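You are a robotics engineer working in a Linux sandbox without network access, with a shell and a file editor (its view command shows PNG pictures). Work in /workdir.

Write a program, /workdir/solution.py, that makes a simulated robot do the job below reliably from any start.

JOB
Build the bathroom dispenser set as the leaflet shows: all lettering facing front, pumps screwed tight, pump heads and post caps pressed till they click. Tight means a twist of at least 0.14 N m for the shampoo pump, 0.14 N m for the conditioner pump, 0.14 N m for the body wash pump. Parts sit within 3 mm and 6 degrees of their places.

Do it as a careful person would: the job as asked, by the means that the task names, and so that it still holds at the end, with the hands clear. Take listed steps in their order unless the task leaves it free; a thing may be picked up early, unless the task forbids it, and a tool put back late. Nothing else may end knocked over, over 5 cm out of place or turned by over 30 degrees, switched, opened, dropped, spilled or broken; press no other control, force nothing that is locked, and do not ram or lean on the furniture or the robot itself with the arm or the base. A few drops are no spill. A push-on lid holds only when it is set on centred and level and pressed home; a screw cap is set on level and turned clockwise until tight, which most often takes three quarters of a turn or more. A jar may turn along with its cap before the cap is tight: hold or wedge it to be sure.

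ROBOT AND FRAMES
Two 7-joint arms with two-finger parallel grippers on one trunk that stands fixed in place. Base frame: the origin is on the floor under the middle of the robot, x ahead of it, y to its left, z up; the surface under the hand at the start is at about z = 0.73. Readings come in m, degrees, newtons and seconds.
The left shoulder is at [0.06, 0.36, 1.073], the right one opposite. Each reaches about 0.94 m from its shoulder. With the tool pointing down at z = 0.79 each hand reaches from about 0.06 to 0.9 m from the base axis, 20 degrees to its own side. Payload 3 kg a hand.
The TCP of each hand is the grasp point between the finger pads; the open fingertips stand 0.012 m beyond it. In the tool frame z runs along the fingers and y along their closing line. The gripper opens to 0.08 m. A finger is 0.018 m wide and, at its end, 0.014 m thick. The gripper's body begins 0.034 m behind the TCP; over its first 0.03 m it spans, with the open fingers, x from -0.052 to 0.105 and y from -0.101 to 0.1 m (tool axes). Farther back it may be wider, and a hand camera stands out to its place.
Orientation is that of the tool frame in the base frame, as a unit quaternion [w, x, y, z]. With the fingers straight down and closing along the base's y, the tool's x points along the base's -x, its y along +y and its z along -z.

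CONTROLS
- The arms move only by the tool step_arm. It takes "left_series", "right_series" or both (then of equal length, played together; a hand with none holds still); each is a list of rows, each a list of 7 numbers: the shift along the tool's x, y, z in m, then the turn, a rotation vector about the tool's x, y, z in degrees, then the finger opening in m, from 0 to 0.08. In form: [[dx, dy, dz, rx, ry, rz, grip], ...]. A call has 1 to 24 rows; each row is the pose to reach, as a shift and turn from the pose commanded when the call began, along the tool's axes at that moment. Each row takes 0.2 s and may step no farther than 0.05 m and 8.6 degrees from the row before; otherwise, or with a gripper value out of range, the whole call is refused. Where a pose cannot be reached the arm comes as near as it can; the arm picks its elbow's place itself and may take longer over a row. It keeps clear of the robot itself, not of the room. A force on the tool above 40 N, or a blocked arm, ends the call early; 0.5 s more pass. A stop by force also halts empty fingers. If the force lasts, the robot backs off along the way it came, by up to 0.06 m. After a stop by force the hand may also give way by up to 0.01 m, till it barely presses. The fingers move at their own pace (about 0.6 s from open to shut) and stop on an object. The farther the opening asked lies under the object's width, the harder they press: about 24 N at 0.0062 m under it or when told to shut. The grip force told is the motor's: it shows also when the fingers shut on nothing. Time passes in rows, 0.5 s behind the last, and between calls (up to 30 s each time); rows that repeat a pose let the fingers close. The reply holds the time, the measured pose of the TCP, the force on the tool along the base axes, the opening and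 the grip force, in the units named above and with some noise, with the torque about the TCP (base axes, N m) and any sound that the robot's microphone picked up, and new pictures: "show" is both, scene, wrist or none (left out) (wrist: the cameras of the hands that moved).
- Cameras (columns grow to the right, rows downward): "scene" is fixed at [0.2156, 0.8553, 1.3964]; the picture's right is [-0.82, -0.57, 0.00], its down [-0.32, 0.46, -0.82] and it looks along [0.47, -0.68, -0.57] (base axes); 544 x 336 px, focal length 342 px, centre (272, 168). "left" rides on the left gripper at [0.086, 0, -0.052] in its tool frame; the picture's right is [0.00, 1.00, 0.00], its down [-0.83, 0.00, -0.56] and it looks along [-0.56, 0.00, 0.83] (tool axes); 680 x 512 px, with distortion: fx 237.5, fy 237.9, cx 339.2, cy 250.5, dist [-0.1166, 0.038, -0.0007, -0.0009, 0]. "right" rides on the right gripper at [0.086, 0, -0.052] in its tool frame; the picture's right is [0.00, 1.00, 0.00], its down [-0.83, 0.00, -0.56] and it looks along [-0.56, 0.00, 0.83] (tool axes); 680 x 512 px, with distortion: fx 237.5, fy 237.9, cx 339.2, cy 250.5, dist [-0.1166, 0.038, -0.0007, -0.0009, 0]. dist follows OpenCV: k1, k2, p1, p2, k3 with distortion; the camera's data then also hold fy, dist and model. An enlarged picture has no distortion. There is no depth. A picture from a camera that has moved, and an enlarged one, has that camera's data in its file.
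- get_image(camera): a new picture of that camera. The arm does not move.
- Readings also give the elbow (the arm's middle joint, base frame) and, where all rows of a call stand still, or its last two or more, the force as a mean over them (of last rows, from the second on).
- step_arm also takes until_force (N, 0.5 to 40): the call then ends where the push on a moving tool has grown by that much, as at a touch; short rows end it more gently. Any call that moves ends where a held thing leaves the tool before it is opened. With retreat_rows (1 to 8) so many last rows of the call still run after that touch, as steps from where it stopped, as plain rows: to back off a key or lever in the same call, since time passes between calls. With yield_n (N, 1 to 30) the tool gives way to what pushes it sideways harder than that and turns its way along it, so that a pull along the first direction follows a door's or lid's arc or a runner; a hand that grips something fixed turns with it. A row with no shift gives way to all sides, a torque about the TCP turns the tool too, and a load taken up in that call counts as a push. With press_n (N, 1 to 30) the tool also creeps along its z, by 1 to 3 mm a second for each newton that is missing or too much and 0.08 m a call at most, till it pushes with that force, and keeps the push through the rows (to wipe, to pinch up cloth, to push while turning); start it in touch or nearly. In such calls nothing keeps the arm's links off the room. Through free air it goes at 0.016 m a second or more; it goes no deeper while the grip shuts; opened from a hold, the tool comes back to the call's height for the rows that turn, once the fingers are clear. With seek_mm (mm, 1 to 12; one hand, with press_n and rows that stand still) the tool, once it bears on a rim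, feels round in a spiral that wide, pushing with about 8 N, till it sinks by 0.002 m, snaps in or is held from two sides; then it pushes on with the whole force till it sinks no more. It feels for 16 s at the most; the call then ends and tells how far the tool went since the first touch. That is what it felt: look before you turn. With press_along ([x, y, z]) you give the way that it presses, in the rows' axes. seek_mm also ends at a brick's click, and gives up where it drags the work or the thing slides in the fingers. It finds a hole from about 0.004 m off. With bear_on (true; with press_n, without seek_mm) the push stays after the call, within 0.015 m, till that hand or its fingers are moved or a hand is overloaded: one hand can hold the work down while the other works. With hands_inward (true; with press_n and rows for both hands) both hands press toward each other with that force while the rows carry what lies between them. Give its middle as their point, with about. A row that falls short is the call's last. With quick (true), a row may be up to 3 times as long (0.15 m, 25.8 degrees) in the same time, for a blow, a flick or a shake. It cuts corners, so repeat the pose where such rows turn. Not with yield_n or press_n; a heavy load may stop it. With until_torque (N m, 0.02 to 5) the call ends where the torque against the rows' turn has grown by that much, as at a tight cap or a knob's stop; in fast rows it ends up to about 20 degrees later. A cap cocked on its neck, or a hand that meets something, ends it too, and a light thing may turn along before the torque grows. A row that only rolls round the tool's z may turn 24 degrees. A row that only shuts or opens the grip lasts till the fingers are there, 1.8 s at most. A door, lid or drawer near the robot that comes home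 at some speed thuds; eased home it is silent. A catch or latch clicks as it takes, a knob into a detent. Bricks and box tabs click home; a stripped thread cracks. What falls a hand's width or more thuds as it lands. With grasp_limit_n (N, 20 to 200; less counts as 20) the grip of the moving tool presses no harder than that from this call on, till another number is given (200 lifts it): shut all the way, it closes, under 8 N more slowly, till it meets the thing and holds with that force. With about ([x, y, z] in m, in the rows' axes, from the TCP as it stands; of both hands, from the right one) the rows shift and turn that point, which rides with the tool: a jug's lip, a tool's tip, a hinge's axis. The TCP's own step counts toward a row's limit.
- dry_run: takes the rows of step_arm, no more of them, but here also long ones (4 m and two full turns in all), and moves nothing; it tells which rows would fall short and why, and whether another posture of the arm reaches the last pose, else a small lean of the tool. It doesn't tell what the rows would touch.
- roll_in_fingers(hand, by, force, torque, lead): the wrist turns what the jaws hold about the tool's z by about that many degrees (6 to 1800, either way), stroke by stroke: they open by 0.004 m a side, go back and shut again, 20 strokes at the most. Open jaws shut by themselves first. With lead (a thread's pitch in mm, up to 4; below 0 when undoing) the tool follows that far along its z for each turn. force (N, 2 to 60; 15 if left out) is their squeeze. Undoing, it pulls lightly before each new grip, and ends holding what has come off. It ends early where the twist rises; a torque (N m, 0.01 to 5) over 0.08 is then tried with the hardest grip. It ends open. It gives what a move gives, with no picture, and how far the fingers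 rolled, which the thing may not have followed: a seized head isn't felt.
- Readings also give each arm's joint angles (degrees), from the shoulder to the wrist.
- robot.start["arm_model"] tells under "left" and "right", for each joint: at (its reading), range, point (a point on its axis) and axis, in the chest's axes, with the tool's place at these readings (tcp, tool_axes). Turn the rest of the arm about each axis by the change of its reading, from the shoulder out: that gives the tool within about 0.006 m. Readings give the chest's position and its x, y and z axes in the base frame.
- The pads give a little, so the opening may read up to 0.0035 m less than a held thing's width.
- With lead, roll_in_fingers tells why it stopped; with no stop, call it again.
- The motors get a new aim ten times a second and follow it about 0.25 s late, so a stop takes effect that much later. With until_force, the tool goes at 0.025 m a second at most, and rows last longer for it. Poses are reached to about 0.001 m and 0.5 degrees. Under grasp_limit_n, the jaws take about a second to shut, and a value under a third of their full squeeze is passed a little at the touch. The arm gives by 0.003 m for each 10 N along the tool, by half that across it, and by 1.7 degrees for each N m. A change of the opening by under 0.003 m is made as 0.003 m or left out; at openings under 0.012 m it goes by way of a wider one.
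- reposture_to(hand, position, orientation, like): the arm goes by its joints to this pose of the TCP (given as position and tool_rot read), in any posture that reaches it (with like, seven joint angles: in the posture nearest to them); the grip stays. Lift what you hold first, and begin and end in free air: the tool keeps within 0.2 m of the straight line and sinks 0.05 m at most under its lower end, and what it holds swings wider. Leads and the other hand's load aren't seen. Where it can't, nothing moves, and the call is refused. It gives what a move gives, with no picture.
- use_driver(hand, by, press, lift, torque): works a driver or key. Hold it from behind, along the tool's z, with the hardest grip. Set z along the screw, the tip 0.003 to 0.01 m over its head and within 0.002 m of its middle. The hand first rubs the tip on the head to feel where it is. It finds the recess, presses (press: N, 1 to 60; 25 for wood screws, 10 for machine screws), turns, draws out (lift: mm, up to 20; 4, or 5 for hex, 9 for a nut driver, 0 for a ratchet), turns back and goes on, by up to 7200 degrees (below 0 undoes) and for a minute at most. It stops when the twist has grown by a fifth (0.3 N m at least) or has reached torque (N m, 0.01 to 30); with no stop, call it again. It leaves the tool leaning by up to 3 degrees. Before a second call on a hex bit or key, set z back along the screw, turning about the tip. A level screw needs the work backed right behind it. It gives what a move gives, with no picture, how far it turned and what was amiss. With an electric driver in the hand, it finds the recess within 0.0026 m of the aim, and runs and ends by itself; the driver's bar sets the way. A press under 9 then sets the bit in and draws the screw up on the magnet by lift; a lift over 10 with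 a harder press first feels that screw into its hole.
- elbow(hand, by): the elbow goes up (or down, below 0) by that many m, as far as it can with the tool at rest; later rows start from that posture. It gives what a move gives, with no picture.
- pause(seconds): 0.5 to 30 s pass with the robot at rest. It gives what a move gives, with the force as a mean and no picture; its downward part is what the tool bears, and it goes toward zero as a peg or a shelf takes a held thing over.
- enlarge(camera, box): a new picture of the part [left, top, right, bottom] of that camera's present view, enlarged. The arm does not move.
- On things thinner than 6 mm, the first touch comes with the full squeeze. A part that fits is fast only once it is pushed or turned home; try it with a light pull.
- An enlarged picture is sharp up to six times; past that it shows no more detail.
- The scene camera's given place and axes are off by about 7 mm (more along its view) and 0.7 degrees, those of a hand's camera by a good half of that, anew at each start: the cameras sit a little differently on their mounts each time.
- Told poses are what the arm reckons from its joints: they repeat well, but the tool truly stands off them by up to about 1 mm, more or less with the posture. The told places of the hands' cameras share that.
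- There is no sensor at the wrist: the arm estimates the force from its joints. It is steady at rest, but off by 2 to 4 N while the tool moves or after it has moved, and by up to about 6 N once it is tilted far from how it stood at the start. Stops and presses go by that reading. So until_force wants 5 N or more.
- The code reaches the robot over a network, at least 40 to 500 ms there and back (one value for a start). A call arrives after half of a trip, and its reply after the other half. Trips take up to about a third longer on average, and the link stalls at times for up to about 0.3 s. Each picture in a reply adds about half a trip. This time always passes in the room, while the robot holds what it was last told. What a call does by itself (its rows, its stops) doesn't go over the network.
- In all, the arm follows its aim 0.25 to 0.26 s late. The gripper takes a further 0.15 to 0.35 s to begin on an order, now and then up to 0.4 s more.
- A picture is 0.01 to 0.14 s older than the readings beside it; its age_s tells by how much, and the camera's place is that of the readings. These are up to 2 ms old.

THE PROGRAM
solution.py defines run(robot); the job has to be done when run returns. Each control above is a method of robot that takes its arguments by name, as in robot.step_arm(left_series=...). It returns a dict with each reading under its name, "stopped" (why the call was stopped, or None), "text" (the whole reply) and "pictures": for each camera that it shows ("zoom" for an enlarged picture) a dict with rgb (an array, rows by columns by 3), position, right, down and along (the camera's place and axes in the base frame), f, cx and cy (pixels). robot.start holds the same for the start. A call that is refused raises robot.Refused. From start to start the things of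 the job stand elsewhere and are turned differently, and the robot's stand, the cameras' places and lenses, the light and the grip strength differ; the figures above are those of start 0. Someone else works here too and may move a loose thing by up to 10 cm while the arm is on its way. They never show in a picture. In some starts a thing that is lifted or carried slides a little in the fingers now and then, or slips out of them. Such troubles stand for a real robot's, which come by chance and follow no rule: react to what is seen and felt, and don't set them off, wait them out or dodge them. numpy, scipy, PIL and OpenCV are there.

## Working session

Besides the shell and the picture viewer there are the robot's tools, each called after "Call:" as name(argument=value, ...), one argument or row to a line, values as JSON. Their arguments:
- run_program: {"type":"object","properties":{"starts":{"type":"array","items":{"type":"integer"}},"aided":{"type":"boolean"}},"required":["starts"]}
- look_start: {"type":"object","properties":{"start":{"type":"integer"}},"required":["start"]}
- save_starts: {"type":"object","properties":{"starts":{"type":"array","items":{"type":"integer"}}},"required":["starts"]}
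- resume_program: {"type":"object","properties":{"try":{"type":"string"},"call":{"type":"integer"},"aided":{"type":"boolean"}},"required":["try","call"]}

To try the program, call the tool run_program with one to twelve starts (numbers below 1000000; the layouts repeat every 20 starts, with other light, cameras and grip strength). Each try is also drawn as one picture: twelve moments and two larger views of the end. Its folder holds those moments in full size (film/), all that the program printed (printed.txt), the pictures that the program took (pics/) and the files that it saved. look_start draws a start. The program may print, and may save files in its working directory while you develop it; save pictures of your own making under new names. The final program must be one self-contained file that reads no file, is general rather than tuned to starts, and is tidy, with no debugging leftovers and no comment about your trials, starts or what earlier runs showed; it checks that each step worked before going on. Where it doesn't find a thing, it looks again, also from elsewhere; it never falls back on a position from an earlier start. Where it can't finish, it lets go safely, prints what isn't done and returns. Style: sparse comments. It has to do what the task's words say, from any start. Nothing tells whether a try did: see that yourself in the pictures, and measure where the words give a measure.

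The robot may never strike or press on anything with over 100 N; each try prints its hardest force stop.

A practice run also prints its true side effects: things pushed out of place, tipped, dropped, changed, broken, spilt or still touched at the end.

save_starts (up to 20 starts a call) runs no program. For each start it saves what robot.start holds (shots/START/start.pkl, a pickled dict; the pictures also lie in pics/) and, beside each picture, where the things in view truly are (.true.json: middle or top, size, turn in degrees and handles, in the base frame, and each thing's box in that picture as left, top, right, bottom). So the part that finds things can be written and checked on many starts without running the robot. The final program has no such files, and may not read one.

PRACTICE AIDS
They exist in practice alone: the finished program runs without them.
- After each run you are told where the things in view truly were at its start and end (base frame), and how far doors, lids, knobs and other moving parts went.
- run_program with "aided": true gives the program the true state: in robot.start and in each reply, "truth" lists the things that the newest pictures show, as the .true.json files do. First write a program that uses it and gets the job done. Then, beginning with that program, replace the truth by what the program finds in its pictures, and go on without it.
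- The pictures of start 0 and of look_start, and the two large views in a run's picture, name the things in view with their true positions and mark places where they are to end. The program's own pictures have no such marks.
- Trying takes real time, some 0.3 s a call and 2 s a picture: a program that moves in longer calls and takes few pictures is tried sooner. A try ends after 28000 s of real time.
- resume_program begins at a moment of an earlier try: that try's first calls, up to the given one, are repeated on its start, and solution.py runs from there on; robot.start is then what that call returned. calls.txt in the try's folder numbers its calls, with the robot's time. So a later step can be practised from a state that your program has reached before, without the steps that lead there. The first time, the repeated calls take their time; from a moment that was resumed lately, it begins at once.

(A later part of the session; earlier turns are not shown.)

```bash
cd /workdir; cat dev/p3_arm.py dev/p4_scene.py
```

```text
# ---------------------------------------------------------------- the arms

HOVER = 55 * MM


def finger_edges(opening):
    """Edges of the two fingers as the hand camera sees them, in the tool frame."""
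    shape = Shape(0.7)
    for a, b in (((7.40, 2.5, 10.67), (7.40, 7.0, 10.67)), ((-9.00, 1.5, -5.40), (-9.00, 6.0, -5.40)),
                 ((9.12, 9.36, -4.8), (8.89, 9.45, 7.7)), ((7.0, 7.92, -6.25), (-7.0, 7.93, -6.24)),
                 ((8.93, 14.38, -3.8), (8.73, 14.42, 7.2)), ((9.09, 16.34, -7.34), (9.89, 21.63, -16.41)),
                 ((-9.16, 8.99, -7.58), (-9.83, 14.08, -16.54))):
        for side in (-1, 1):
            shape.line(*[(x, side * (opening * 500 + y), z) for x, y, z in (a, b)], EX, EX)
    return shape


@functools.lru_cache(maxsize=None)
def hand_screen(opening):
    """The parts of the hand that hide things from its own camera."""
    shape, half = Shape(100).box(0, 0, -100, -33, 46, 206), opening * 500
    for side in (-1, 1):
        shape.box(0, side * (half + 7.5), -7, 12.5, 20, 16).box(0, side * (half + 15), -20, -6, 22, 18)
        shape.box(0, side * (half + 21), -35, -19, 23, 16)
    return shape


def skin(x0, x1, y0, y1, z0, z1, step, radius=0.0):
    """Balls on the faces of a box (mm in, m out)."""
    axes = [np.linspace(a, b, int(np.ceil(abs(b - a) / step)) + 1) for a, b in ((x0, x1), (y0, y1), (z0, z1))]
    grid = np.stack(np.meshgrid(*axes, radius, indexing='ij'), -1)[:, :, :, 0]
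    shell = np.ones(grid.shape[:3], bool)
    shell[1:-1, 1:-1, 1:-1] = False
    return grid[shell] * MM


@functools.lru_cache(maxsize=None)
def hand_skin(opening):
    """Balls on the hand's surface, in the tool frame."""
    half = opening * 500
    parts = [skin(-21, 21, -101, 101, -100, -35.5, 8, 3), skin(-28, 28, -100, 100, -140, -100, 14, 5),
             skin(-51, -28, -16, 16, -85, -47, 8, 3), skin(71, 104, -15, 15, -67, -35, 7, 3),
             skin(22, 70, -6, 6, -100, -55, 12, 3)]
    turn = np.linspace(0, 2 * np.pi, 24, endpoint=False)
    for z, radius in ((-100, 42), (-115, 42), (-130, 42), (-150, 44), (-180, 50), (-220, 55), (-270, 55)):
        parts.append(np.array([(radius * np.cos(a), radius * np.sin(a), z, 8) for a in turn]) * MM)
    for side in (-1, 1):
        for y0, y1, z0, z1 in ((0, 14.5, -6, 11.5), (8, 22, -18, -12), (14, 28, -34, -26)):
            parts.append(skin(-9, 9, side * (half + y0), side * (half + y1), z0, z1, 5))
    return np.concatenate(parts)


def loaded_hand(opening, shape, held):
    edges = shape.table[::2]
    return np.concatenate([hand_skin(round(opening, 3)), np.c_[apply(held, edges[:, :3]), edges[:, 12]]])


def closing_yaw(T):
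    return np.degrees(np.arctan2(-T[0, 1], T[1, 1]))


class Arm:
    """One arm. aim is the pose last commanded, pose the one last measured."""

    def __init__(self, robot, side):
        self.robot, self.side, self.sign = robot, side, 1 if side == 'left' else -1
        start = robot.start
        self.note(start)
        self.aim, self.samples = self.pose, 3
        self.opening, self.load, self.held, self.fingers = round(self.width, 3), None, None, None
        self.home = mm(480, self.sign * 450, 1090) @ DOWN
        self.shoulder = np.array(start['chest position']) + start['arm_model'][side]['point'][0]
        pic = start['pictures'][side]
        self.lens = Lens(inv(self.pose) @ frame(pic['position'], camera_axes(pic)))
        self.matrix = np.array([[pic['f'], 0, pic['cx']], [0, pic.get('fy', pic['f']), pic['cy']], [0, 0, 1]])
        self.dist = np.array(pic.get('dist', np.zeros(5)), float)
        self.size = np.array(pic['rgb'].shape[1::-1])

    def note(self, reply):
        def read(name):
            return np.array(reply[f'{self.side}_{name}'], float)

        self.pose = frame(read('position'), Rotation.from_quat(np.roll(read('tool_rot'), -1)).as_matrix())
        self.force, self.torque, self.joints = read('wrist_force'), read('torque'), read('joint angles')
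        self.width, self.squeeze = float(read('gripper_width')), float(read('gripper_force'))
        self.reply = reply
        return reply

    def resync(self):
        self.aim, self.samples = self.pose, 1

    # ---- reach

    def bearing(self, T):
        d = T[:3, 3] - 0.2 * T[:3, 2] - self.shoulder
        return np.degrees(np.arctan2(d[1], d[0]))

    def roll(self, T):
        """How far the last joint stands from the middle of its range at this pose."""
        return wrap(closing_yaw(T) - self.bearing(T) + 45 * self.sign)

    def stretch(self, T):
        """Distance from the shoulder to the wrist."""
        d = T[:3, 3] - 0.207 * T[:3, 2] - self.shoulder
        along = d @ T[:3, 2]
        return np.hypot(along, np.linalg.norm(d - along * T[:3, 2]) - 0.088)

    def slack(self, T):
        """Room left before a limit of the arm; below zero the pose is out of reach."""
        stretch = self.stretch(T)
        return min((0.708 - stretch) / 0.04, (stretch - 0.2) / 0.05, (156 - abs(self.roll(T))) / 20)

    def within_reach(self, T):
        """T, shifted toward the shoulder or away from it as far as needed."""
        inward = unit((self.shoulder - T[:3, 3]) * (1, 1, 0))
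        for _ in range(30):
            stretch = self.stretch(T)
            if 0.25 < stretch < 0.7:
                break
            T = frame((0.01 if stretch > 0.5 else -0.01) * inward) @ T
        return T

    def hover(self, T):
        """Where the hand stands before it goes to T, and after it leaves."""
        return self.within_reach(T @ frame(-HOVER * EZ))

    def balls(self):
        return loaded_hand(self.width, self.load.shape, self.held) if self.load else hand_skin(round(self.width, 3))

    # ---- motion

    def line(self, start, goal, step=0.045, eased=True):
        """Poses from start to goal, turning the way that the last joint allows."""
        yaws = [self.roll(T) + self.bearing(T) - 45 * self.sign for T in (start, goal)]
        leans = [rot(-EZ * np.radians(yaw)) @ T[:3, :3] for yaw, T in zip(yaws, (start, goal))]
        swing = rotvec(leans[0].T @ leans[1])
        shift = goal[:3, 3] - start[:3, 3]
        size = max(np.linalg.norm(shift) / step, (abs(yaws[1] - yaws[0]) + np.degrees(np.linalg.norm(swing))) / 8.2)
        eased = eased and size > 0.6
        count = max(1, int(np.ceil(size * (1.5 if eased else 1))))
        s = np.arange(1, count + 1) / count
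        return [frame(start[:3, 3] + k * shift,
                      rot(EZ * np.radians(yaws[0] + k * (yaws[1] - yaws[0]))) @ leans[0] @ rot(k * swing))
                for k in (s * s * (3 - 2 * s) if eased else s)]

    def rows(self, poses):
        back = inv(self.aim)
        return [[round(float(v), 5) for v in (*D[:3, 3], *np.degrees(rotvec(D[:3, :3])), self.opening)]
                for D in (back @ T for T in poses)]

    def play(self, poses, **options):
        """Runs through the poses. Returns why it stopped, or None."""
        for first in range(0, len(poses), 21):
            chunk = poses[first:first + 21]
            reply = self.note(self.robot.step_arm(**{self.side + '_series': self.rows(chunk)}, **options))
            if reply['stopped'] or 'press_n' in options or 'yield_n' in options:
                self.resync()
                return reply['stopped']
            self.aim = chunk[-1]
        return None

    def go(self, *goals, step=0.045):
        """Moves through free air by straight lines and comes to rest."""
        poses = [self.aim]
        for goal in goals:
            if max(np.array(apart(poses[-1], goal)) / (1e-4, 0.02)) > 1:
                poses += self.line(poses[-1], goal, step)
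        stopped = self.play(poses[1:] + [poses[-1]] * 3)
        if stopped:
            raise Trouble(f'the {self.side} arm was stopped: {stopped}')
        off, turn = apart(self.pose, self.aim)
        if off > 0.008 or turn > 2.5:
            self.resync()
            raise Trouble(f'the {self.side} arm fell short by {off / MM:.0f} mm and {turn:.0f} degrees')
        if abs(self.force[2]) < 8:
            self.samples = min(self.samples + 1, 6)
            D = inv(self.aim) @ self.pose
            self.aim = nudged(self.aim, np.concatenate([D[:3, 3], rotvec(D[:3, :3])]) / self.samples)

    def grip(self, opening, **options):
        self.opening = float(np.clip(opening, 0, 0.08))
        self.play([self.aim] * 4, **options)

    def rest(self, seconds=0.5):
        self.note(self.robot.pause(seconds=seconds))

    def unwind(self):
        """Brings the arm back to its usual posture if the shoulder has swung round."""
        if max(abs(self.joints[0]), abs(self.joints[2])) > 95 or abs(self.joints[4]) > 70:
            like = [-self.sign * self.bearing(self.aim), 5, 0, 125, 0, 55, self.sign * self.roll(self.aim) - 45]
            x, y, z, w = Rotation.from_matrix(self.aim[:3, :3]).as_quat()
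            try:
                self.note(self.robot.reposture_to(hand=self.side, position=self.aim[:3, 3].tolist(),
                                                  orientation=[float(v) for v in (w, x, y, z)],
                                                  like=[float(v) for v in like]))
            except self.robot.Refused:
                return
            self.samples = 2

    # ---- seeing

    def look(self, points=None, box=None):
        """An enlarged picture of the box, or of the part of the view that holds the points."""
        if box is None:
            Q = apply(inv(nudged(self.pose @ self.lens.mount, self.lens.error)), points)
            Q = np.c_[np.clip(Q[:, :2] / np.maximum(Q[:, 2:], 0.01), -1.7, 1.7), np.ones(len(Q))]
            uv = cv2.projectPoints(Q, ZERO, ZERO, self.matrix, self.dist)[0].reshape(-1, 2)
            low, high = np.clip(uv.min(0), 0, self.size), np.clip(uv.max(0), 0, self.size)
            half = self.size / 2 * np.clip(((high - low + 8) / self.size).max(), 1 / 6, 1)
            middle = np.clip((low + high) / 2, half, self.size - half)
            box = [*(middle - half), *(middle + half)]
        reply = self.robot.enlarge(camera=self.side, box=[int(round(v)) for v in box])
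        return View(reply['pictures']['zoom'], self.lens, self.pose[:3, 3], self.width)

    def sight_fingers(self):
        """Ties the camera's place to the fingers that it sees."""
        view = self.look(box=[170, 290, 510, 440])
        shape, view.opening = finger_edges(view.opening), None
        T = search(shape, [view.tool @ mm(z=z) for z in np.arange(-15, 15.1, 1.5)], [view], 14, 0.8)[0][1]
        T, _ = fit(shape, T, [view], (1, 1, 1, 0, 0, 0), (1, 0.7, 0.5, 0.4))
        self.lens.error[:3] -= view.told[:3, :3].T @ (T[:3, 3] - view.tool[:3, 3])
        self.fingers = Sight(shape, view.tool, [view], (3e-4, 3e-4, 0, 0, 0, 0))

    def facing(self, point, distance, yaw, pitch=0.0, off=15.0):
        """Tool pose that has the point at this distance from the camera, off degrees above its axis."""
        T = mm(yaw=yaw, pitch=pitch) @ DOWN
        camera = T @ self.lens.mount
        ray = camera[:3, :3] @ (0, -np.sin(np.radians(off)), np.cos(np.radians(off)))
        return frame(point - distance * ray - camera[:3, 3]) @ T

    def eye(self, T):
        return (T @ self.lens.mount)[:3, 3]

    def would_see(self, T, point):
        x, y, z = apply(inv(T @ self.lens.mount), point)
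        return abs(x) < 0.9 * z and -0.8 * z < y < 0.2 * z


# ---------------------------------------------------------------- the things of the job

# Tints against the table's: log red/green, log blue/green, their tolerance, least and most log brightness.
TABLE, DARK, LIGHT = (0, 0, 0.05, -0.8, 0.5), (0.125, -0.07, 0.06, -4, -0.25), (0.135, -0.1, 0.075, -0.5, 2)
GOLD, WOOD = (0.27, -0.65, 0.3, -2, 2), (0.36, -0.45, 0.14, -1.5, 1)
BROWN, GREEN = (0.62, -0.45, 0.24, -4, -0.3), (-0.14, -0.38, 0.13, -2, 0.3)
SILVER = (0.1, -0.06, 0.08, -0.1, 2)


Grasp = collections.namedtuple('Grasp', 'dislike pose width')


def grasps(width, z, yaws=(0,), pitches=(0,), y=0.0, ahead=0.0, dislike=0.0):
    """Tool poses in a part's frame; ahead is away from the camera's side, and a pitch above zero raises the camera."""
    return [Grasp(dislike + abs(pitch) / 40, mm(0, y, z, yaw) @ mm(ahead, pitch=pitch) @ DOWN, width * MM)
            for pitch in pitches for yaw in yaws]


class Thing:
    """Lengths are in millimetres, angles in degrees; a symmetry of 0 means round."""
    patch = None    # length, width and heights of a level area of its colour
    outline = 360   # symmetry of its outline
    symmetry = 360  # symmetry that its place allows
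    rest = 0.0      # its height over the table
    draw = 10.0     # lift that takes it clear of where it is kept
    depth = 0.0     # how far it goes into its place
    drop = 0.0      # how far over its place it is let go
    aside = 0.0     # how far it is held aside so as not to hide the stand
    face = None     # its lettering: half width, y, lowest and highest z

    def __init__(self, name, colour, goal=None, host=None):
        self.name, self.colour, self.goal, self.host = name, colour, goal, host
        self.pose, self.placed, self.fronts = None, False, [0]

    def solid(self):
        return self.shape, self.pose


class Stand(Thing):
    shape, patch, draw = STAND, (240, 100, 5), 15.0
    grasps = (grasps(57.6, 32, (0, 180), (15, 22), y=16.3) + grasps(57.6, 32, (0, 180), y=16.3, ahead=24, dislike=1.0)
              + grasps(57.6, 32, (0, 180), y=16.3, ahead=38, dislike=1.5))


class Bottle(Thing):
    shape, patch, outline, depth, aside, face = BOTTLE, (46, 46, 70, 17), 90, 23.0, 60.0, (10, -24, 46, 78)
    grasps = grasps(48, 92.5, (0, 180, 90, 270), (0, -15, 15, -30, 30))


class Bar(Thing):
    shape, patch, outline, symmetry, rest, depth, aside = BAR, (240, 40, 17), 180, 180, 12.0, 25.5, 110.0
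    grasps = grasps(40, 11) + grasps(40, 13, pitches=(-15, 15))


class Cap(Thing):
    shape, patch, outline, symmetry, depth = CAP, (16, 16, 5), 0, 0, 11.5
    grasps = grasps(18, 16) + grasps(18, 17, pitches=(-20, 20, 35), dislike=0.4)


class Pump(Thing):
    shape, outline, symmetry, draw, depth = PUMP, 0, 0, 100.0, 98.0
    grasps = grasps(31, 15)


class Head(Thing):
    shape, patch, depth = HEAD, (22, 22, 17), 12.0
    grasps = (grasps(24, 17, (90,)) + grasps(24, 17, (62, 118, 270, 242, 298), dislike=0.15)
              + grasps(47.8, 17, (0, 180), (0, -20, 20), y=-11.9, dislike=0.5)
              + grasps(24, 18, (90, 270, 62, 118, 242, 298), (-20, 20, 35), dislike=0.4))


class Plate(Thing):
    shape, outline, draw, depth, face = PLATE, 180, 25.0, 9.3, (18, -2, 12, 24)
    grasps = [Grasp(abs(pitch + 26) / 20, mm(0, 0, 22.5, 90, pitch) @ mm(z=12) @ DOWN, 50 * MM) for pitch in (-26, -23, -30)]


class PumpRack(Thing):
    shape, patch, outline = PUMP_RACK, (190, 44, 5, 96), 180
    slots = [mm(58.3 * k, 0, 100) for k in (-1, 0, 1)]
    tops = np.array([(11 * np.cos(a), 11 * np.sin(a), 16) for a in np.arange(0, 6.2, 0.2)]) * MM


class PlateRack(Thing):
    shape, patch, outline = PLATE_RACK, (230, 34, 5), 180
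    slots = [mm(82 * k, 0, 4) for k in (-1, 0, 1)]
    tops = np.array([(x, 0, 27) for x in range(-20, 21, 2)]) * MM


class BarRest(Thing):
    shape = BAR_REST


def turns(period, step):
    return np.arange(0, period, step) if period else [0]


def twins(T, symmetry):
    """The poses that are the same as T to a thing of this symmetry."""
    return [T @ mm(yaw=a) for a in range(0, 360, symmetry or 20)]


# ---------------------------------------------------------------- finding them

def tint(rgb):
    log = np.log(rgb + 6.0)
    return np.stack([log[..., 0] - log[..., 1], log[..., 2] - log[..., 1], log.mean(-1)], -1)


def tints(view, P):
    return tint(sample(view.tone(), view.project(P))) - view.lens.table


def is_colour(t, colour):
    a, b, tolerance, low, high = colour
    return (np.hypot(t[..., 0] - a, t[..., 1] - b) < tolerance) & (t[..., 2] > low) & (t[..., 2] < high)


def table_tint(views, level):
    """The tint of the table, the bluest large surface ahead of the robot."""
    P = np.array([(x, y, level) for x in np.arange(0.45, 0.85, 0.01) for y in np.arange(-0.4, 0.4, 0.01)])
    t = np.concatenate([tint(sample(v.tone(), v.project(P[v.shows(P)]))) for v in views])
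    blue = t[:, 1] - t[:, 0]
    return np.median(t[np.abs(blue - np.percentile(blue, 85)) < 0.05], 0)


def face_points(face, T):
    half, y, low, high = face
    return apply(T, np.array([[(x, y, z) for x in np.arange(-half, half + 1)] for z in np.arange(low, high + 1)]) * MM)


def faces(eye, face, T, others):
    """How squarely the face shows from eye; 0 where it is hidden."""
    P = face_points(face, T)[::4, ::4].reshape(-1, 3)
    if any(shape.hides(apply(inv(O), P), apply(inv(O), eye)).any() for shape, O in others):
        return 0.0
    return max(0.0, unit(eye - P.mean(0)) @ -T[:3, 1])


def lettering(view, face, T):
    """Contrast of fine detail on the face."""
    tone = np.log(sample(view.tone(), view.project(face_points(face, T))).mean(-1) + 14)
    return (ndimage.gaussian_filter(tone, 0.8) - ndimage.gaussian_filter(tone, 2.5))[3:-3, 3:-3].std()


class Plan:
    """The table from above, cell by cell, as the survey pictures show it."""
    CELL, CORNER, SIZE = 3 * MM, np.array([0.22, -0.75]), (300, 510)

    def __init__(self, views, level):
        self.views, self.level, self._layers, self.known = views, level, {}, []
        self.cells = np.stack(np.meshgrid(*map(np.arange, self.SIZE), indexing='ij'), -1) * self.CELL + self.CORNER
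        self.unexplained = [np.ones(v.size[::-1], np.uint8) for v in views]
        self.open = np.ones(self.SIZE, bool)

    def inside(self, T, length, width):
        Q = (self.cells - T[:2, 3]) @ rot(EZ * np.radians(yaw_of(T)))[:2, :2]
        return (np.abs(Q) < np.array([length, width]) * MM / 2).all(-1)

    def explain(self, shape, T):
        """Leaves the pixels of a known thing out of later searches."""
        self.known.append((shape, T))
        for view, mask in zip(self.views, self.unexplained):
            for hull in shape.hulls:
                P = apply(T, hull + 2.5 * MM * np.sign(hull - hull.mean(0)))
                if apply(inv(view.pose()), P)[:, 2].min() > 0.02:
                    cv2.fillConvexPoly(mask, cv2.convexHull(np.int32(view.project(P).round())), 0)

    def share(self, height, colour, other=False):
        """For each cell, the share of the views that show the colour (or any other) at this height over it."""
        if height not in self._layers:
            P = np.c_[self.cells.reshape(-1, 2), np.full(np.prod(self.SIZE), self.level + height * MM)]
            seen = [(v, np.nonzero(v.shows(P, hand=False))[0]) for v in self.views]
            self._layers[height] = [(i, np.int32(v.project(P[i]).round()), tints(v, P[i])) for v, i in seen]
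        votes, count = np.zeros((2, np.prod(self.SIZE)), np.float32)
        for (i, uv, t), mask in zip(self._layers[height], self.unexplained):
            free = mask[uv[:, 1], uv[:, 0]]
            votes[i] += free * (is_colour(t, colour) != other)
            count[i] += free
        return (votes / np.maximum(count, 1.2)).reshape(self.SIZE)

    def peaks(self, image, template, radius, yaws, keep):
        """Where template(x, y) fits the image best: (score, x, y, yaw)."""
        ticks = np.arange(-int(radius * MM / self.CELL), int(radius * MM / self.CELL) + 1) * self.CELL / MM
        u, v = np.meshgrid(ticks, ticks, indexing='ij')
        scores = []
        for a in np.radians(yaws):
            kernel = np.float32(template(u * np.cos(a) + v * np.sin(a), v * np.cos(a) - u * np.sin(a)))
            scores.append(cv2.filter2D(np.float32(image), -1, kernel / kernel[kernel > 0].sum()))
        best, turn = np.max(scores, 0), np.argmax(scores, 0)
        found = []
        while len(found) < keep and best.max() > 0.25:
            i = np.unravel_index(best.argmax(), best.shape)
            found.append((best[i], *(self.cells[i] / MM), yaws[turn[i]]))
            best[np.linalg.norm(self.cells - self.cells[i], axis=-1) < 1.5 * radius * MM] = 0
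        return found

    def nearest(self, point, count=3):
        views = [v for v in self.views if v.shows(point[None], 25)[0]]
        return sorted(views, key=lambda v: np.linalg.norm(v.eye() - point))[:count]

    def find_table(self):
        """The middle of the table's top and its size."""
        blobs, _ = ndimage.label(ndimage.binary_opening(self.share(0, TABLE) > 0.2, iterations=3))
        top = self.cells[blobs == 1 + np.bincount(blobs.ravel())[1:].argmax()]
        middle, size, angle = cv2.minAreaRect((top / MM).astype(np.float32))
        return mm(*middle, self.level / MM, wrap(angle, 90)), np.array(size if abs(wrap(angle, 180)) < 45 else size[::-1])

    def find_leaflet(self):
        """The foot of the leaflet, by the piece of the table that it covers, or None."""
        def template(x, y):
            inner, outer = (abs(x) < 210) & (y > 0) & (y < 130), (abs(x) < 235) & (y > -25) & (y < 130)
            return inner - 1.5 * (outer & ~inner)

        covered = (self.share(0, TABLE) <= 0.2) & self.open
        for score, x, y, yaw in self.peaks(covered, template, 270, np.arange(-110, -69), 1):
            if score > 0.6:
                return mm(x, y, self.level / MM, yaw)
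        return None

    def find(self, thing):
        """The thing's pose by its colour and outline, or None."""
        length, width, *heights = thing.patch
        image = self.open * self.share(heights[0], thing.colour)
        for height in heights:
            image *= self.share(height, TABLE, other=True) ** 2
        long = length > width

        def template(x, y):
            return (np.maximum(abs(x / length), abs(y / width)) if long else np.hypot(x, y) / length) < 0.5

        best = (1.0, None)
        for score, x, y, yaw in self.peaks(image, template, 0.6 * length, turns(180 * long, 4), 7):
            yaws = [yaw + a + d for a in turns(thing.outline, 180) for d in range(-6, 7, 2)] if long else turns(thing.outline, 9)
            poses = [mm(x, y, self.level / MM + thing.rest, a) for a in yaws]
            views = self.nearest(poses[0][:3, 3])
            if views and score + 0.9 > best[0]:
                T = search(thing.shape, poses, views, 6 + length / 16, 2, self.known)[0][1]
                T, share = fit(thing.shape, T, views, reach=(3, 2, 1.5), others=self.known)
                best = max(best, (score + share, T), key=lambda pair: pair[0])
        thing.score = best[0]
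        return best[1]

    def find_in(self, rack):
        """Poses and tints of what stands in a rack's slots, fronts taken to face the robot."""
        T = min(twins(rack.pose, 180), key=lambda T: -T[0, 1])
        poses = [T @ slot for slot in rack.slots]
        return [(P, np.median(np.concatenate([tints(v, apply(P, rack.tops)) for v in self.nearest(P[:3, 3])]), 0))
                for P in poses]
```

```bash
cd /workdir; cat dev/p5_bench.py dev/p6_plan.py
```

```text
# ---------------------------------------------------------------- the bench: what is where, and how to get there

class Missing(Trouble):
    def __init__(self, thing):
        super().__init__(f'the {thing.name} is not where it was')
        self.thing = thing


class Bench:
    ROOM = 20 * MM

    def __init__(self, robot):
        self.robot, self.level = robot, 0.73
        self.arms = [Arm(robot, 'right'), Arm(robot, 'left')]
        self.stand = Stand('stand', DARK)
        names, xs = ('shampoo', 'conditioner', 'body wash'), (-PITCH, 0, PITCH)
        self.bottles = [Bottle(f'{n} bottle', c, mm(x, POCKET_Y, BOTTLE_SEAT))
                        for n, c, x in zip(names, (BROWN, GREEN, LIGHT), xs)]
        self.bar = Bar('lock bar', LIGHT, mm(0, POCKET_Y, POST_TOP))
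        self.caps = [Cap(f'{n} post cap', DARK, mm(x, POCKET_Y, POST_TOP + 8))
                     for n, x in (('left', -POST_X), ('right', POST_X))]
        self.pumps = [Pump(f'{n} pump', c, mm(x, POCKET_Y, PUMP_SEAT), host)
                      for n, c, x, host in zip(names, (GOLD, DARK, SILVER), xs, self.bottles)]
        self.heads = [Head(f'{n} pump head', c, mm(x, POCKET_Y, HEAD_SEAT), host)
                      for n, c, x, host in zip(names, (GOLD, DARK, SILVER), xs, self.pumps)]
        self.plates = [Plate(f'{n} name plate', c, mm(x, SLOT_Y, FLOOR))
                       for n, c, x in zip(names, (BROWN, GREEN, LIGHT), xs)]
        self.plates[1].drop = 7.0
        self.pump_rack, self.plate_rack = PumpRack('pump rack', WOOD), PlateRack('plate rack', WOOD)
        self.bar_rest = BarRest('rest', WOOD)
        self.parts = [*self.bottles, self.bar, *self.caps, *self.pumps, *self.heads, *self.plates[::2], self.plates[1]]
        self.things = [self.pump_rack, self.stand, *self.bottles, self.plate_rack, self.bar, *self.heads, *self.caps,
                       *self.pumps, *self.plates, self.bar_rest]
        self.table = self.table_size = self.leaflet = None
        self.fixtures, self.views = [], []

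    # ---- room

    def solids(self, *but):
        held = [arm.load for arm in self.arms]
        return self.fixtures + [t.solid() for t in self.things if t.pose is not None and t not in (*but, *held)]

    def gaps(self, balls, T, solids, most=ROOM):
        return np.array([shape.gap(balls, inv(O) @ T, most) for shape, O in solids])

    def move_stand(self, T):
        """Notes a new pose of the stand and of what is on it."""
        for part in self.parts:
            if part.placed:
                part.pose = T @ inv(self.stand.pose) @ part.pose
        self.stand.pose = T

    def route(self, arm, start, goal, balls, solids):
        """The lowest way from start to goal that keeps clear, as poses to pass, or None."""
        ends = [(self.gaps(balls, T, solids) - 1.5 * MM, T[:2, 3]) for T in (start, goal)]
        widening = 0.15 * (np.arange(len(solids)) > 0)

        def clear(T):
            needs = [gaps + widening * np.linalg.norm(T[:2, 3] - place) for gaps, place in ends]
            return (self.gaps(balls, T, solids) >= np.minimum(np.minimum(*needs), 0.75 * self.ROOM)).all()

        for lift, out in itertools.product(np.arange(0, 0.3, 0.02), (0, 0.08)):
            a, d = start @ frame(-EZ * out), goal @ frame(-EZ * out)
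            b, c = (raised(T, max(a[2, 3], d[2, 3]) + lift - T[2, 3]) for T in (a, d))
            pivots = (c[:3, 3], b[:3, 3], (b + c)[:3, 3] / 2 - 0.05 * EX) if apart(b, c)[1] > 20 else ()
            for turn in [[]] + [[frame(p, b[:3, :3]), frame(p, c[:3, :3])] for p in pivots]:
                vias = [arm.within_reach(T) for T in (a, b, *turn, c, d)] + [goal]
                path = [T for p, q in zip([start] + vias, vias) for T in arm.line(p, q, 0.02, eased=False)]
                if all(arm.slack(T) > 0 for T in turn) and all(clear(T) for T in path[::-4] + path):
                    return vias
        return None

    def travel(self, arm, goal):
        for other in self.arms:
            if other is not arm and apart(other.aim, other.home)[0] > 0.01:
                self.move(other, other.home)
        self.move(arm, goal)

    def move(self, arm, goal):
        vias = self.route(arm, arm.aim, goal, arm.balls(), self.solids())
        if vias is None:
            raise Trouble(f'no clear way for the {arm.side} arm')
        arm.go(*vias)

    def viewpoints(self, arm, point, distance, off):
        """Free poses from which the hand's camera sees the point."""
        solids = self.solids()
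        poses = [arm.within_reach(arm.facing(point, distance, yaw, 0, off)) for yaw in range(0, 360, 15)]
        return [T for T in poses if arm.slack(T) > 0 and arm.would_see(T, point)
                and self.gaps(arm.balls(), T, solids).min() > 0.75 * self.ROOM]

    # ---- surveying

    def survey(self):
        """Pictures of the whole table from each free hand."""
        self.views = []
        for arm in self.arms:
            if arm.load:
                continue
            arm.opening = 0.08
            for x, y in ((500, 420), (720, 420), (720, 140), (500, 140)):
                self.travel(arm, mm(x, arm.sign * y, 1090) @ DOWN)
                arm.unwind()
                self.views.append(arm.look(box=[120, 0, 560, 330]))
            arm.lens.table = table_tint(self.views[-4:], self.level)
            if arm.fingers is None:
                arm.sight_fingers()

    def take_stock(self, things):
        """Finds these things in the survey pictures."""
        plan = Plan(self.views, self.level)
        if self.table is None:
            self.table, self.table_size = plan.find_table()
        plan.open = plan.inside(self.table, *(self.table_size - 6))
        if self.leaflet is None:
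            self.leaflet = plan.find_leaflet()
        if self.leaflet is not None:
            plan.open &= ~plan.inside(self.leaflet @ mm(0, 150), 432, 308)
        self.furnish()
        for solid in self.solids(*things)[1:]:
            plan.explain(*solid)
        for thing in things:
            if thing.patch:
                thing.pose = plan.find(thing)
                if thing.pose is None:
                    raise Trouble(f'the {thing.name} was not found')
                self.fill(plan, thing)
                plan.explain(*thing.solid())
        for thing in things:
            if thing.face:
                thing.fronts = list(range(0, 360, thing.outline))
                for view in self.views:
                    self.read_faces(thing, view)

    def furnish(self):
        """The table's top, which runs on into its neighbours, the wall behind it and the leaflet."""
        length, width = self.table_size
        self.table[2, 3] = self.level
        self.fixtures = [(Shape(1000).box(0, 0, -40, 0, length, 3 * width), self.table),
                         (Shape(1000).box(length / 2 + 50, 0, 0, 900, 100, 3 * width), self.table)]
        if self.leaflet is not None:
            self.fixtures.append((LEAFLET, self.leaflet @ LEAFLET_LEAN))

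    def fill(self, plan, thing):
        """Notes what comes with a thing: the bar's rest, a rack's parts told apart by their tints."""
        if thing is self.bar:
            self.bar_rest.pose = thing.pose @ mm(z=-thing.rest)
        elif thing in (self.pump_rack, self.plate_rack):
            found = plan.find_in(thing)
            pumps = thing is self.pump_rack
            first = found.pop(np.argmax([t[0] - t[1] if pumps else t[0] for _, t in found]))
            found.sort(key=lambda pair: pair[1][2 if pumps else 0])
            for part, (T, _) in zip(self.pumps if pumps else self.plates, [first] + found):
                part.pose = T
                plan.explain(*part.solid())

    def calibrate(self, arm):
        """Works out how the hand's camera sits, from its fingers and three sides of the stand."""
        middle = apply(self.stand.pose, 0.03 * EZ)
        poses = self.viewpoints(arm, middle, 0.27, 15)
        views = []
        for roll in (-45, 45, 120):
            self.travel(arm, min(poses, key=lambda T: abs(arm.roll(T) - arm.sign * roll)))
            arm.unwind()
            views.append(arm.look(apply(self.stand.pose, STAND.corners(0.005))))
        T = search(STAND, [self.stand.pose @ mm(yaw=a + d) for a in (0, 180) for d in (-2, 0, 2)], views, 8, 2)[0][1]
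        sight = Sight(STAND, T, views, (1, 1, 0.003, 0, 0, 1))
        refine([arm.fingers, sight], (4, 4, 3, 3, 2, 2, 1.5, 1, 0.7), arm.lens)
        sight.views = views + [v for v in self.views if v.lens is arm.lens]
        refine([arm.fingers, sight], (2, 1.5, 1.2, 0.8, 0.6, 0.5), arm.lens)
        note(f'calibrated {arm.side}', self.stand, sight.pose, sight.share, np.round(arm.lens.error * 1000, 1))
        if sight.share < 0.4:
            raise Trouble('the stand does not look as expected')
        self.stand.pose, self.level = sight.pose, sight.pose[2, 3]

    # ---- looking closely

    def sight(self, arm, thing, spread, span, turn=0, view=None):
        """The thing's pose in a close picture, and the share of its outline that shows there."""
        T = arm.pose @ arm.held if thing is arm.load else thing.pose
        view = view or arm.look(apply(T, thing.shape.corners((span + 2) * MM)))
        others = self.solids(thing)[1:]
        if arm.load and thing is not arm.load:
            others.append((arm.load.shape, arm.pose @ arm.held))
        if span:
            yaws = np.arange(-turn, turn + 1, 3) if thing.outline else [0]
            T = search(thing.shape, [T @ mm(yaw=a) for a in yaws], [view], span, 1, others)[0][1]
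        T, share = fit(thing.shape, T, [view], np.array(spread) * (1, 1, 1, 1, 1, bool(thing.outline)),
                       (2, 1.5, 1, 0.7, 0.5), others)
        note('sight', thing, T, share)
        return T, share

    def locate(self, arm, thing):
        """Looks whether the thing is where it was, and notes its exact pose. Returns the picture."""
        view = arm.look(apply(thing.pose, thing.shape.corners(0.01)))
        T, share = self.sight(arm, thing, (1, 1, 4e-4, 0, 0, 1), 8, 9, view)
        if share < 0.45:
            raise Missing(thing)
        thing.pose = T
        return view

    def read_faces(self, thing, view):
        """Rules out blank faces as the thing's front; once one is left, turns the pose to it."""
        others = self.solids(thing)[1:]
        for yaw in list(thing.fronts):
            T = thing.pose @ mm(yaw=yaw)
            quality = faces(view.eye(), thing.face, T, others) * view.scale(T[:3, 3])
            if len(thing.fronts) > 1 and quality > 330 and view.shows(face_points(thing.face, T).reshape(-1, 3)).all():
                contrast = lettering(view, thing.face, T)
                note('face', thing, T, contrast, quality)
                if contrast > 0.035:
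                    thing.fronts = [yaw]
                elif contrast < 0.018:
                    thing.fronts.remove(yaw)
        if len(thing.fronts) == 1:
            thing.pose, thing.fronts = thing.pose @ mm(yaw=thing.fronts[0]), [0]

    def find_front(self, thing):
        """Looks round the thing till its lettered face is known."""
        been = []
        while len(thing.fronts) > 1:
            middle, others = apply(thing.pose, EZ * MM * np.mean(thing.face[2:])), self.solids(thing)[1:]

            def worth(option):
                arm, T = option
                seen = [faces(arm.eye(T), thing.face, thing.pose @ mm(yaw=yaw), others) for yaw in thing.fronts]
                return np.minimum(seen, 0.35).sum() - abs(arm.roll(T)) / 1e4 - apart(arm.aim, T)[0] / 20

            options = [(arm, T) for arm in self.arms for distance in (0.2, 0.28)
                       for T in self.viewpoints(arm, middle, distance, -10) if all(apart(T, B)[1] > 20 for B in been)]
            if not options or len(been) > 4:
                raise Trouble(f'the lettering of the {thing.name} was not seen')
            arm, T = max(options, key=worth)
            been.append(T)
            arm.opening = 0.08
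            self.travel(arm, T)
            self.read_faces(thing, self.locate(arm, thing))


# ---------------------------------------------------------------- planning

OPEN_TO_TAKE, OPEN_TO_LEAVE = 12 * MM, 8 * MM
Way = collections.namedtuple('Way', 'cost arm grasp start goal')


class Planner(Bench):
    def awkwardness(self, arm, part, T, grasp, lift, play, solids):
        """How near taking or leaving the part at T comes to a limit or a solid; infinite if it can't be done."""
        tool = T @ grasp.pose
        lifted = raised(tool, lift * MM)
        slack = min(arm.slack(tool), arm.slack(lifted))
        if slack < 0:
            return np.inf
        hand, gaps, hover = hand_skin(round(grasp.width + play, 3)), np.inf, arm.hover(tool)
        for P in (tool, (tool + hover) / 2, hover, lifted):
            gaps = np.minimum(gaps, self.gaps(hand, P, solids + [(part.shape, T)], 5 * MM))
            if gaps.min() < 0.3 * MM:
                return np.inf
        return (np.maximum(1 - gaps / (4 * MM), 0) ** 2).sum() + 0.5 * max(1 - slack, 0) ** 2

    def easiest(self, arm, part, T, grasp, lift, play, solids):
        """The least awkward of the poses that are the same as T to the part, with its awkwardness."""
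        best, facing = (np.inf, T), 0.0 if part.symmetry else wrap(yaw_of(self.stand.pose) + 90)
        for P in sorted(twins(T, part.symmetry), key=lambda P: abs(wrap(closing_yaw(P @ grasp.pose) - facing))):
            best = min(best, (self.awkwardness(arm, part, P, grasp, lift, play, solids), P), key=lambda pair: pair[0])
            if best[0] < 0.1:
                break
        return best

    def choose(self, part, start, goal, solids=None, arms=None, enough=0.0):
        """The best way to bring the part from start to goal with one grasp."""
        solids = solids or self.solids(part)
        best = Way(np.inf, None, None, start, goal)
        arms = arms or sorted(self.arms, key=lambda arm: arm.stretch(start @ DOWN))
        for grasp, arm in itertools.product(part.grasps, arms):
            if grasp.dislike + 0.05 < best.cost > enough:
                take, P = self.easiest(arm, part, start, grasp, part.draw, OPEN_TO_TAKE, solids)
                if grasp.dislike + take + 0.05 < best.cost:
                    leave, Q = self.easiest(arm, part, goal, grasp, part.depth + 12, OPEN_TO_LEAVE, solids)
                    best = min(best, Way(grasp.dislike + take + leave, arm, grasp, P, Q), key=lambda way: way.cost)
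        return best

    def place_of(self, part, stand=None):
        """Where the part is to be let go."""
        T = (self.stand.pose if stand is None else stand) @ part.goal
        if part.host and part.host.placed:
            T[:2, 3] = part.host.pose[:2, 3]
        return raised(T, part.drop * MM)

    def rehearse(self, stand):
        """How awkward the whole job would be with the stand at this pose."""
        poses = {thing: thing.pose for thing in self.things if thing.pose is not None} | {self.stand: stand}
        total = 0.0
        for part in self.parts:
            goal = self.place_of(part, stand)
            start = poses.pop(part, goal)
            solids = self.fixtures + [(thing.shape, T) for thing, T in poses.items()]
            cost = np.inf
            for T in twins(start, part.outline) if part.face else [start]:
                if cost > 0.7:
                    cost = min(cost, self.choose(part, T, goal, solids, enough=0.7).cost)
            if cost > 2 and part.patch:
                cost = min(cost, 2 + sum(self.choose(part, T, T, solids, enough=0.7).cost for T in (start, goal)))
            total, poses[part] = total + np.clip(cost - 0.7, 0, 10), stand @ part.goal
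        return total

    def free_spots(self, thing, poses, margin):
        """How far the thing's footprint would be from all else at each pose; zero off the table."""
        others = [t for t in self.things if t is not thing and t.pose is not None]
        P = np.concatenate([apply(t.pose, t.shape.table[::3, :3]) for t in others])
        radii = np.concatenate([t.shape.table[::3, 12] for t in others])
        if self.leaflet is not None:
            foot = apply(self.leaflet, np.arange(-0.21, 0.211, 0.01)[:, None] * EX)
            P, radii = np.concatenate([P, foot]), np.concatenate([radii, np.full(len(foot), 0.01)])
        middle, half = thing.shape.bounds
        room = []
        for T in poses:
            on_table = (np.abs(apply(inv(self.table) @ T, thing.shape.corners()))[:, :2] < self.table_size * MM / 2 - margin).all()
            beyond = np.maximum(np.abs(apply(inv(T), P) - middle) - half, 0)[:, :2]
            room.append(on_table * (np.linalg.norm(beyond, axis=1) - radii).min())
        return np.array(room)

    def carrying_cost(self, T):
        """How awkward it is to bring the stand to T, and how high it has to be lifted for that."""
        way = self.choose(self.stand, self.stand.pose, T, enough=0.8)
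        if way.arm is None:
            return np.inf
        start, goal = (raised(P @ way.grasp.pose, self.stand.draw * MM) for P in (way.start, way.goal))
        balls = loaded_hand(way.grasp.width, STAND, inv(way.grasp.pose))
        vias = self.route(way.arm, start, goal, balls, self.solids(self.stand))
        return np.inf if vias is None else way.cost + (max(P[2, 3] for P in vias) - start[2, 3]) * (30 + abs(way.grasp.pose[0, 3]) * 1e4)

    def spot_for_stand(self):
        """The cost of the best pose in which the stand faces the robot and both hands can work on it, and that pose."""
        here = self.stand.pose
        poses = [here] + [mm(x, y, self.level / MM, yaw) for x in range(440, 701, 20) for y in range(-160, 161, 20)
                          for yaw in range(-150, -29, 10)]
        room = self.free_spots(self.stand, poses, 0.02)
        costs = np.array([(wrap(yaw_of(T) + 90) / 50) ** 2 + ((T[0, 3] - 0.52) / 0.13) ** 2 + (T[1, 3] / 0.15) ** 2
                          + 2 * apart(T, here)[0] for T in poses]) + 3 * np.maximum(1 - room / 0.05, 0) ** 2
        costs[1:][room[1:] < 0.012] = np.inf
        costs[0] -= 1.0
        best, tried = (np.inf, here), []
        for k in np.argsort(costs):
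            T = poses[k]
            if costs[k] + 0.5 >= best[0] or len(tried) > 11:
                break
            if all(apart(T, O)[0] > 0.035 or apart(T, O)[1] > 15 for O in tried):
                tried.append(T)
                cost = costs[k] + (self.carrying_cost(T) if k else 0.0)
                if cost + 0.3 < best[0]:
                    total = self.rehearse(T)
                    note('spot', self.stand, T, costs[k], room[k], cost - costs[k], total)
                    best = min(best, (cost + total, T), key=lambda pair: pair[0])
        return best

    def bottles_in_the_way(self):
        """The bottles to be set aside so that the stand can be turned, and the stand's spot."""
        poses = {bottle: bottle.pose for bottle in self.bottles}
        cost, spot = self.spot_for_stand()
        near = sorted(poses, key=lambda bottle: apart(bottle.pose, self.stand.pose)[0])
        aside = []
        for count, bottle in enumerate(near, 1):
            if cost < 4 or apart(bottle.pose, self.stand.pose)[0] > 0.25:
                break
            bottle.pose = None
            without = self.spot_for_stand()
            if without[0] + 1.5 * (count - len(aside)) < cost:
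                (cost, spot), aside = without, near[:count]
        for bottle, T in poses.items():
            bottle.pose = T
        return aside, spot

    def stopover(self, part, goal, away_from=()):
        """A free pose on the table by which the part can get to goal."""
        def reached(A, B):
            return any(max(arm.stretch(T @ part.grasps[0].pose) for T in (A, B)) < reach for arm in self.arms)

        reach = max(0.69, *(min(arm.stretch(T @ part.grasps[0].pose) for arm in self.arms) + 0.001 for T in (part.pose, goal)))
        spots = [mm(x, y, self.level / MM) for x in range(400, 781, 20) for y in range(-420, 481, 30)]
        spots = [T for T in spots if reached(part.pose, T) and reached(T, goal) and all(apart(T, O)[0] > 0.21 for O in away_from)]
        room = self.free_spots(part, spots, 0.03)
        costs = [apart(T, part.pose)[0] + 2 * max(T[0, 3] - 0.62, 0) + 8 * max(0.06 - r, 0) for T, r in zip(spots, room)]
        solids, best = self.solids(part), (np.inf, None)
        for k in [k for k in np.argsort(costs) if room[k] > 0.02][:15]:
            for yaw in turns(part.symmetry, 30):
                T = spots[k] @ mm(yaw=yaw)
                cost = self.choose(part, T, goal, solids, enough=0.3).cost
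                if cost < best[0]:
                    cost += self.choose(part, part.pose, T, solids, enough=0.3).cost
                    best = min(best, (cost, T), key=lambda pair: pair[0])
            if best[0] < 1.5:
                break
        if best[1] is None:
            raise Trouble(f'no way was found to bring the {part.name} to its place')
        return best[1]
```

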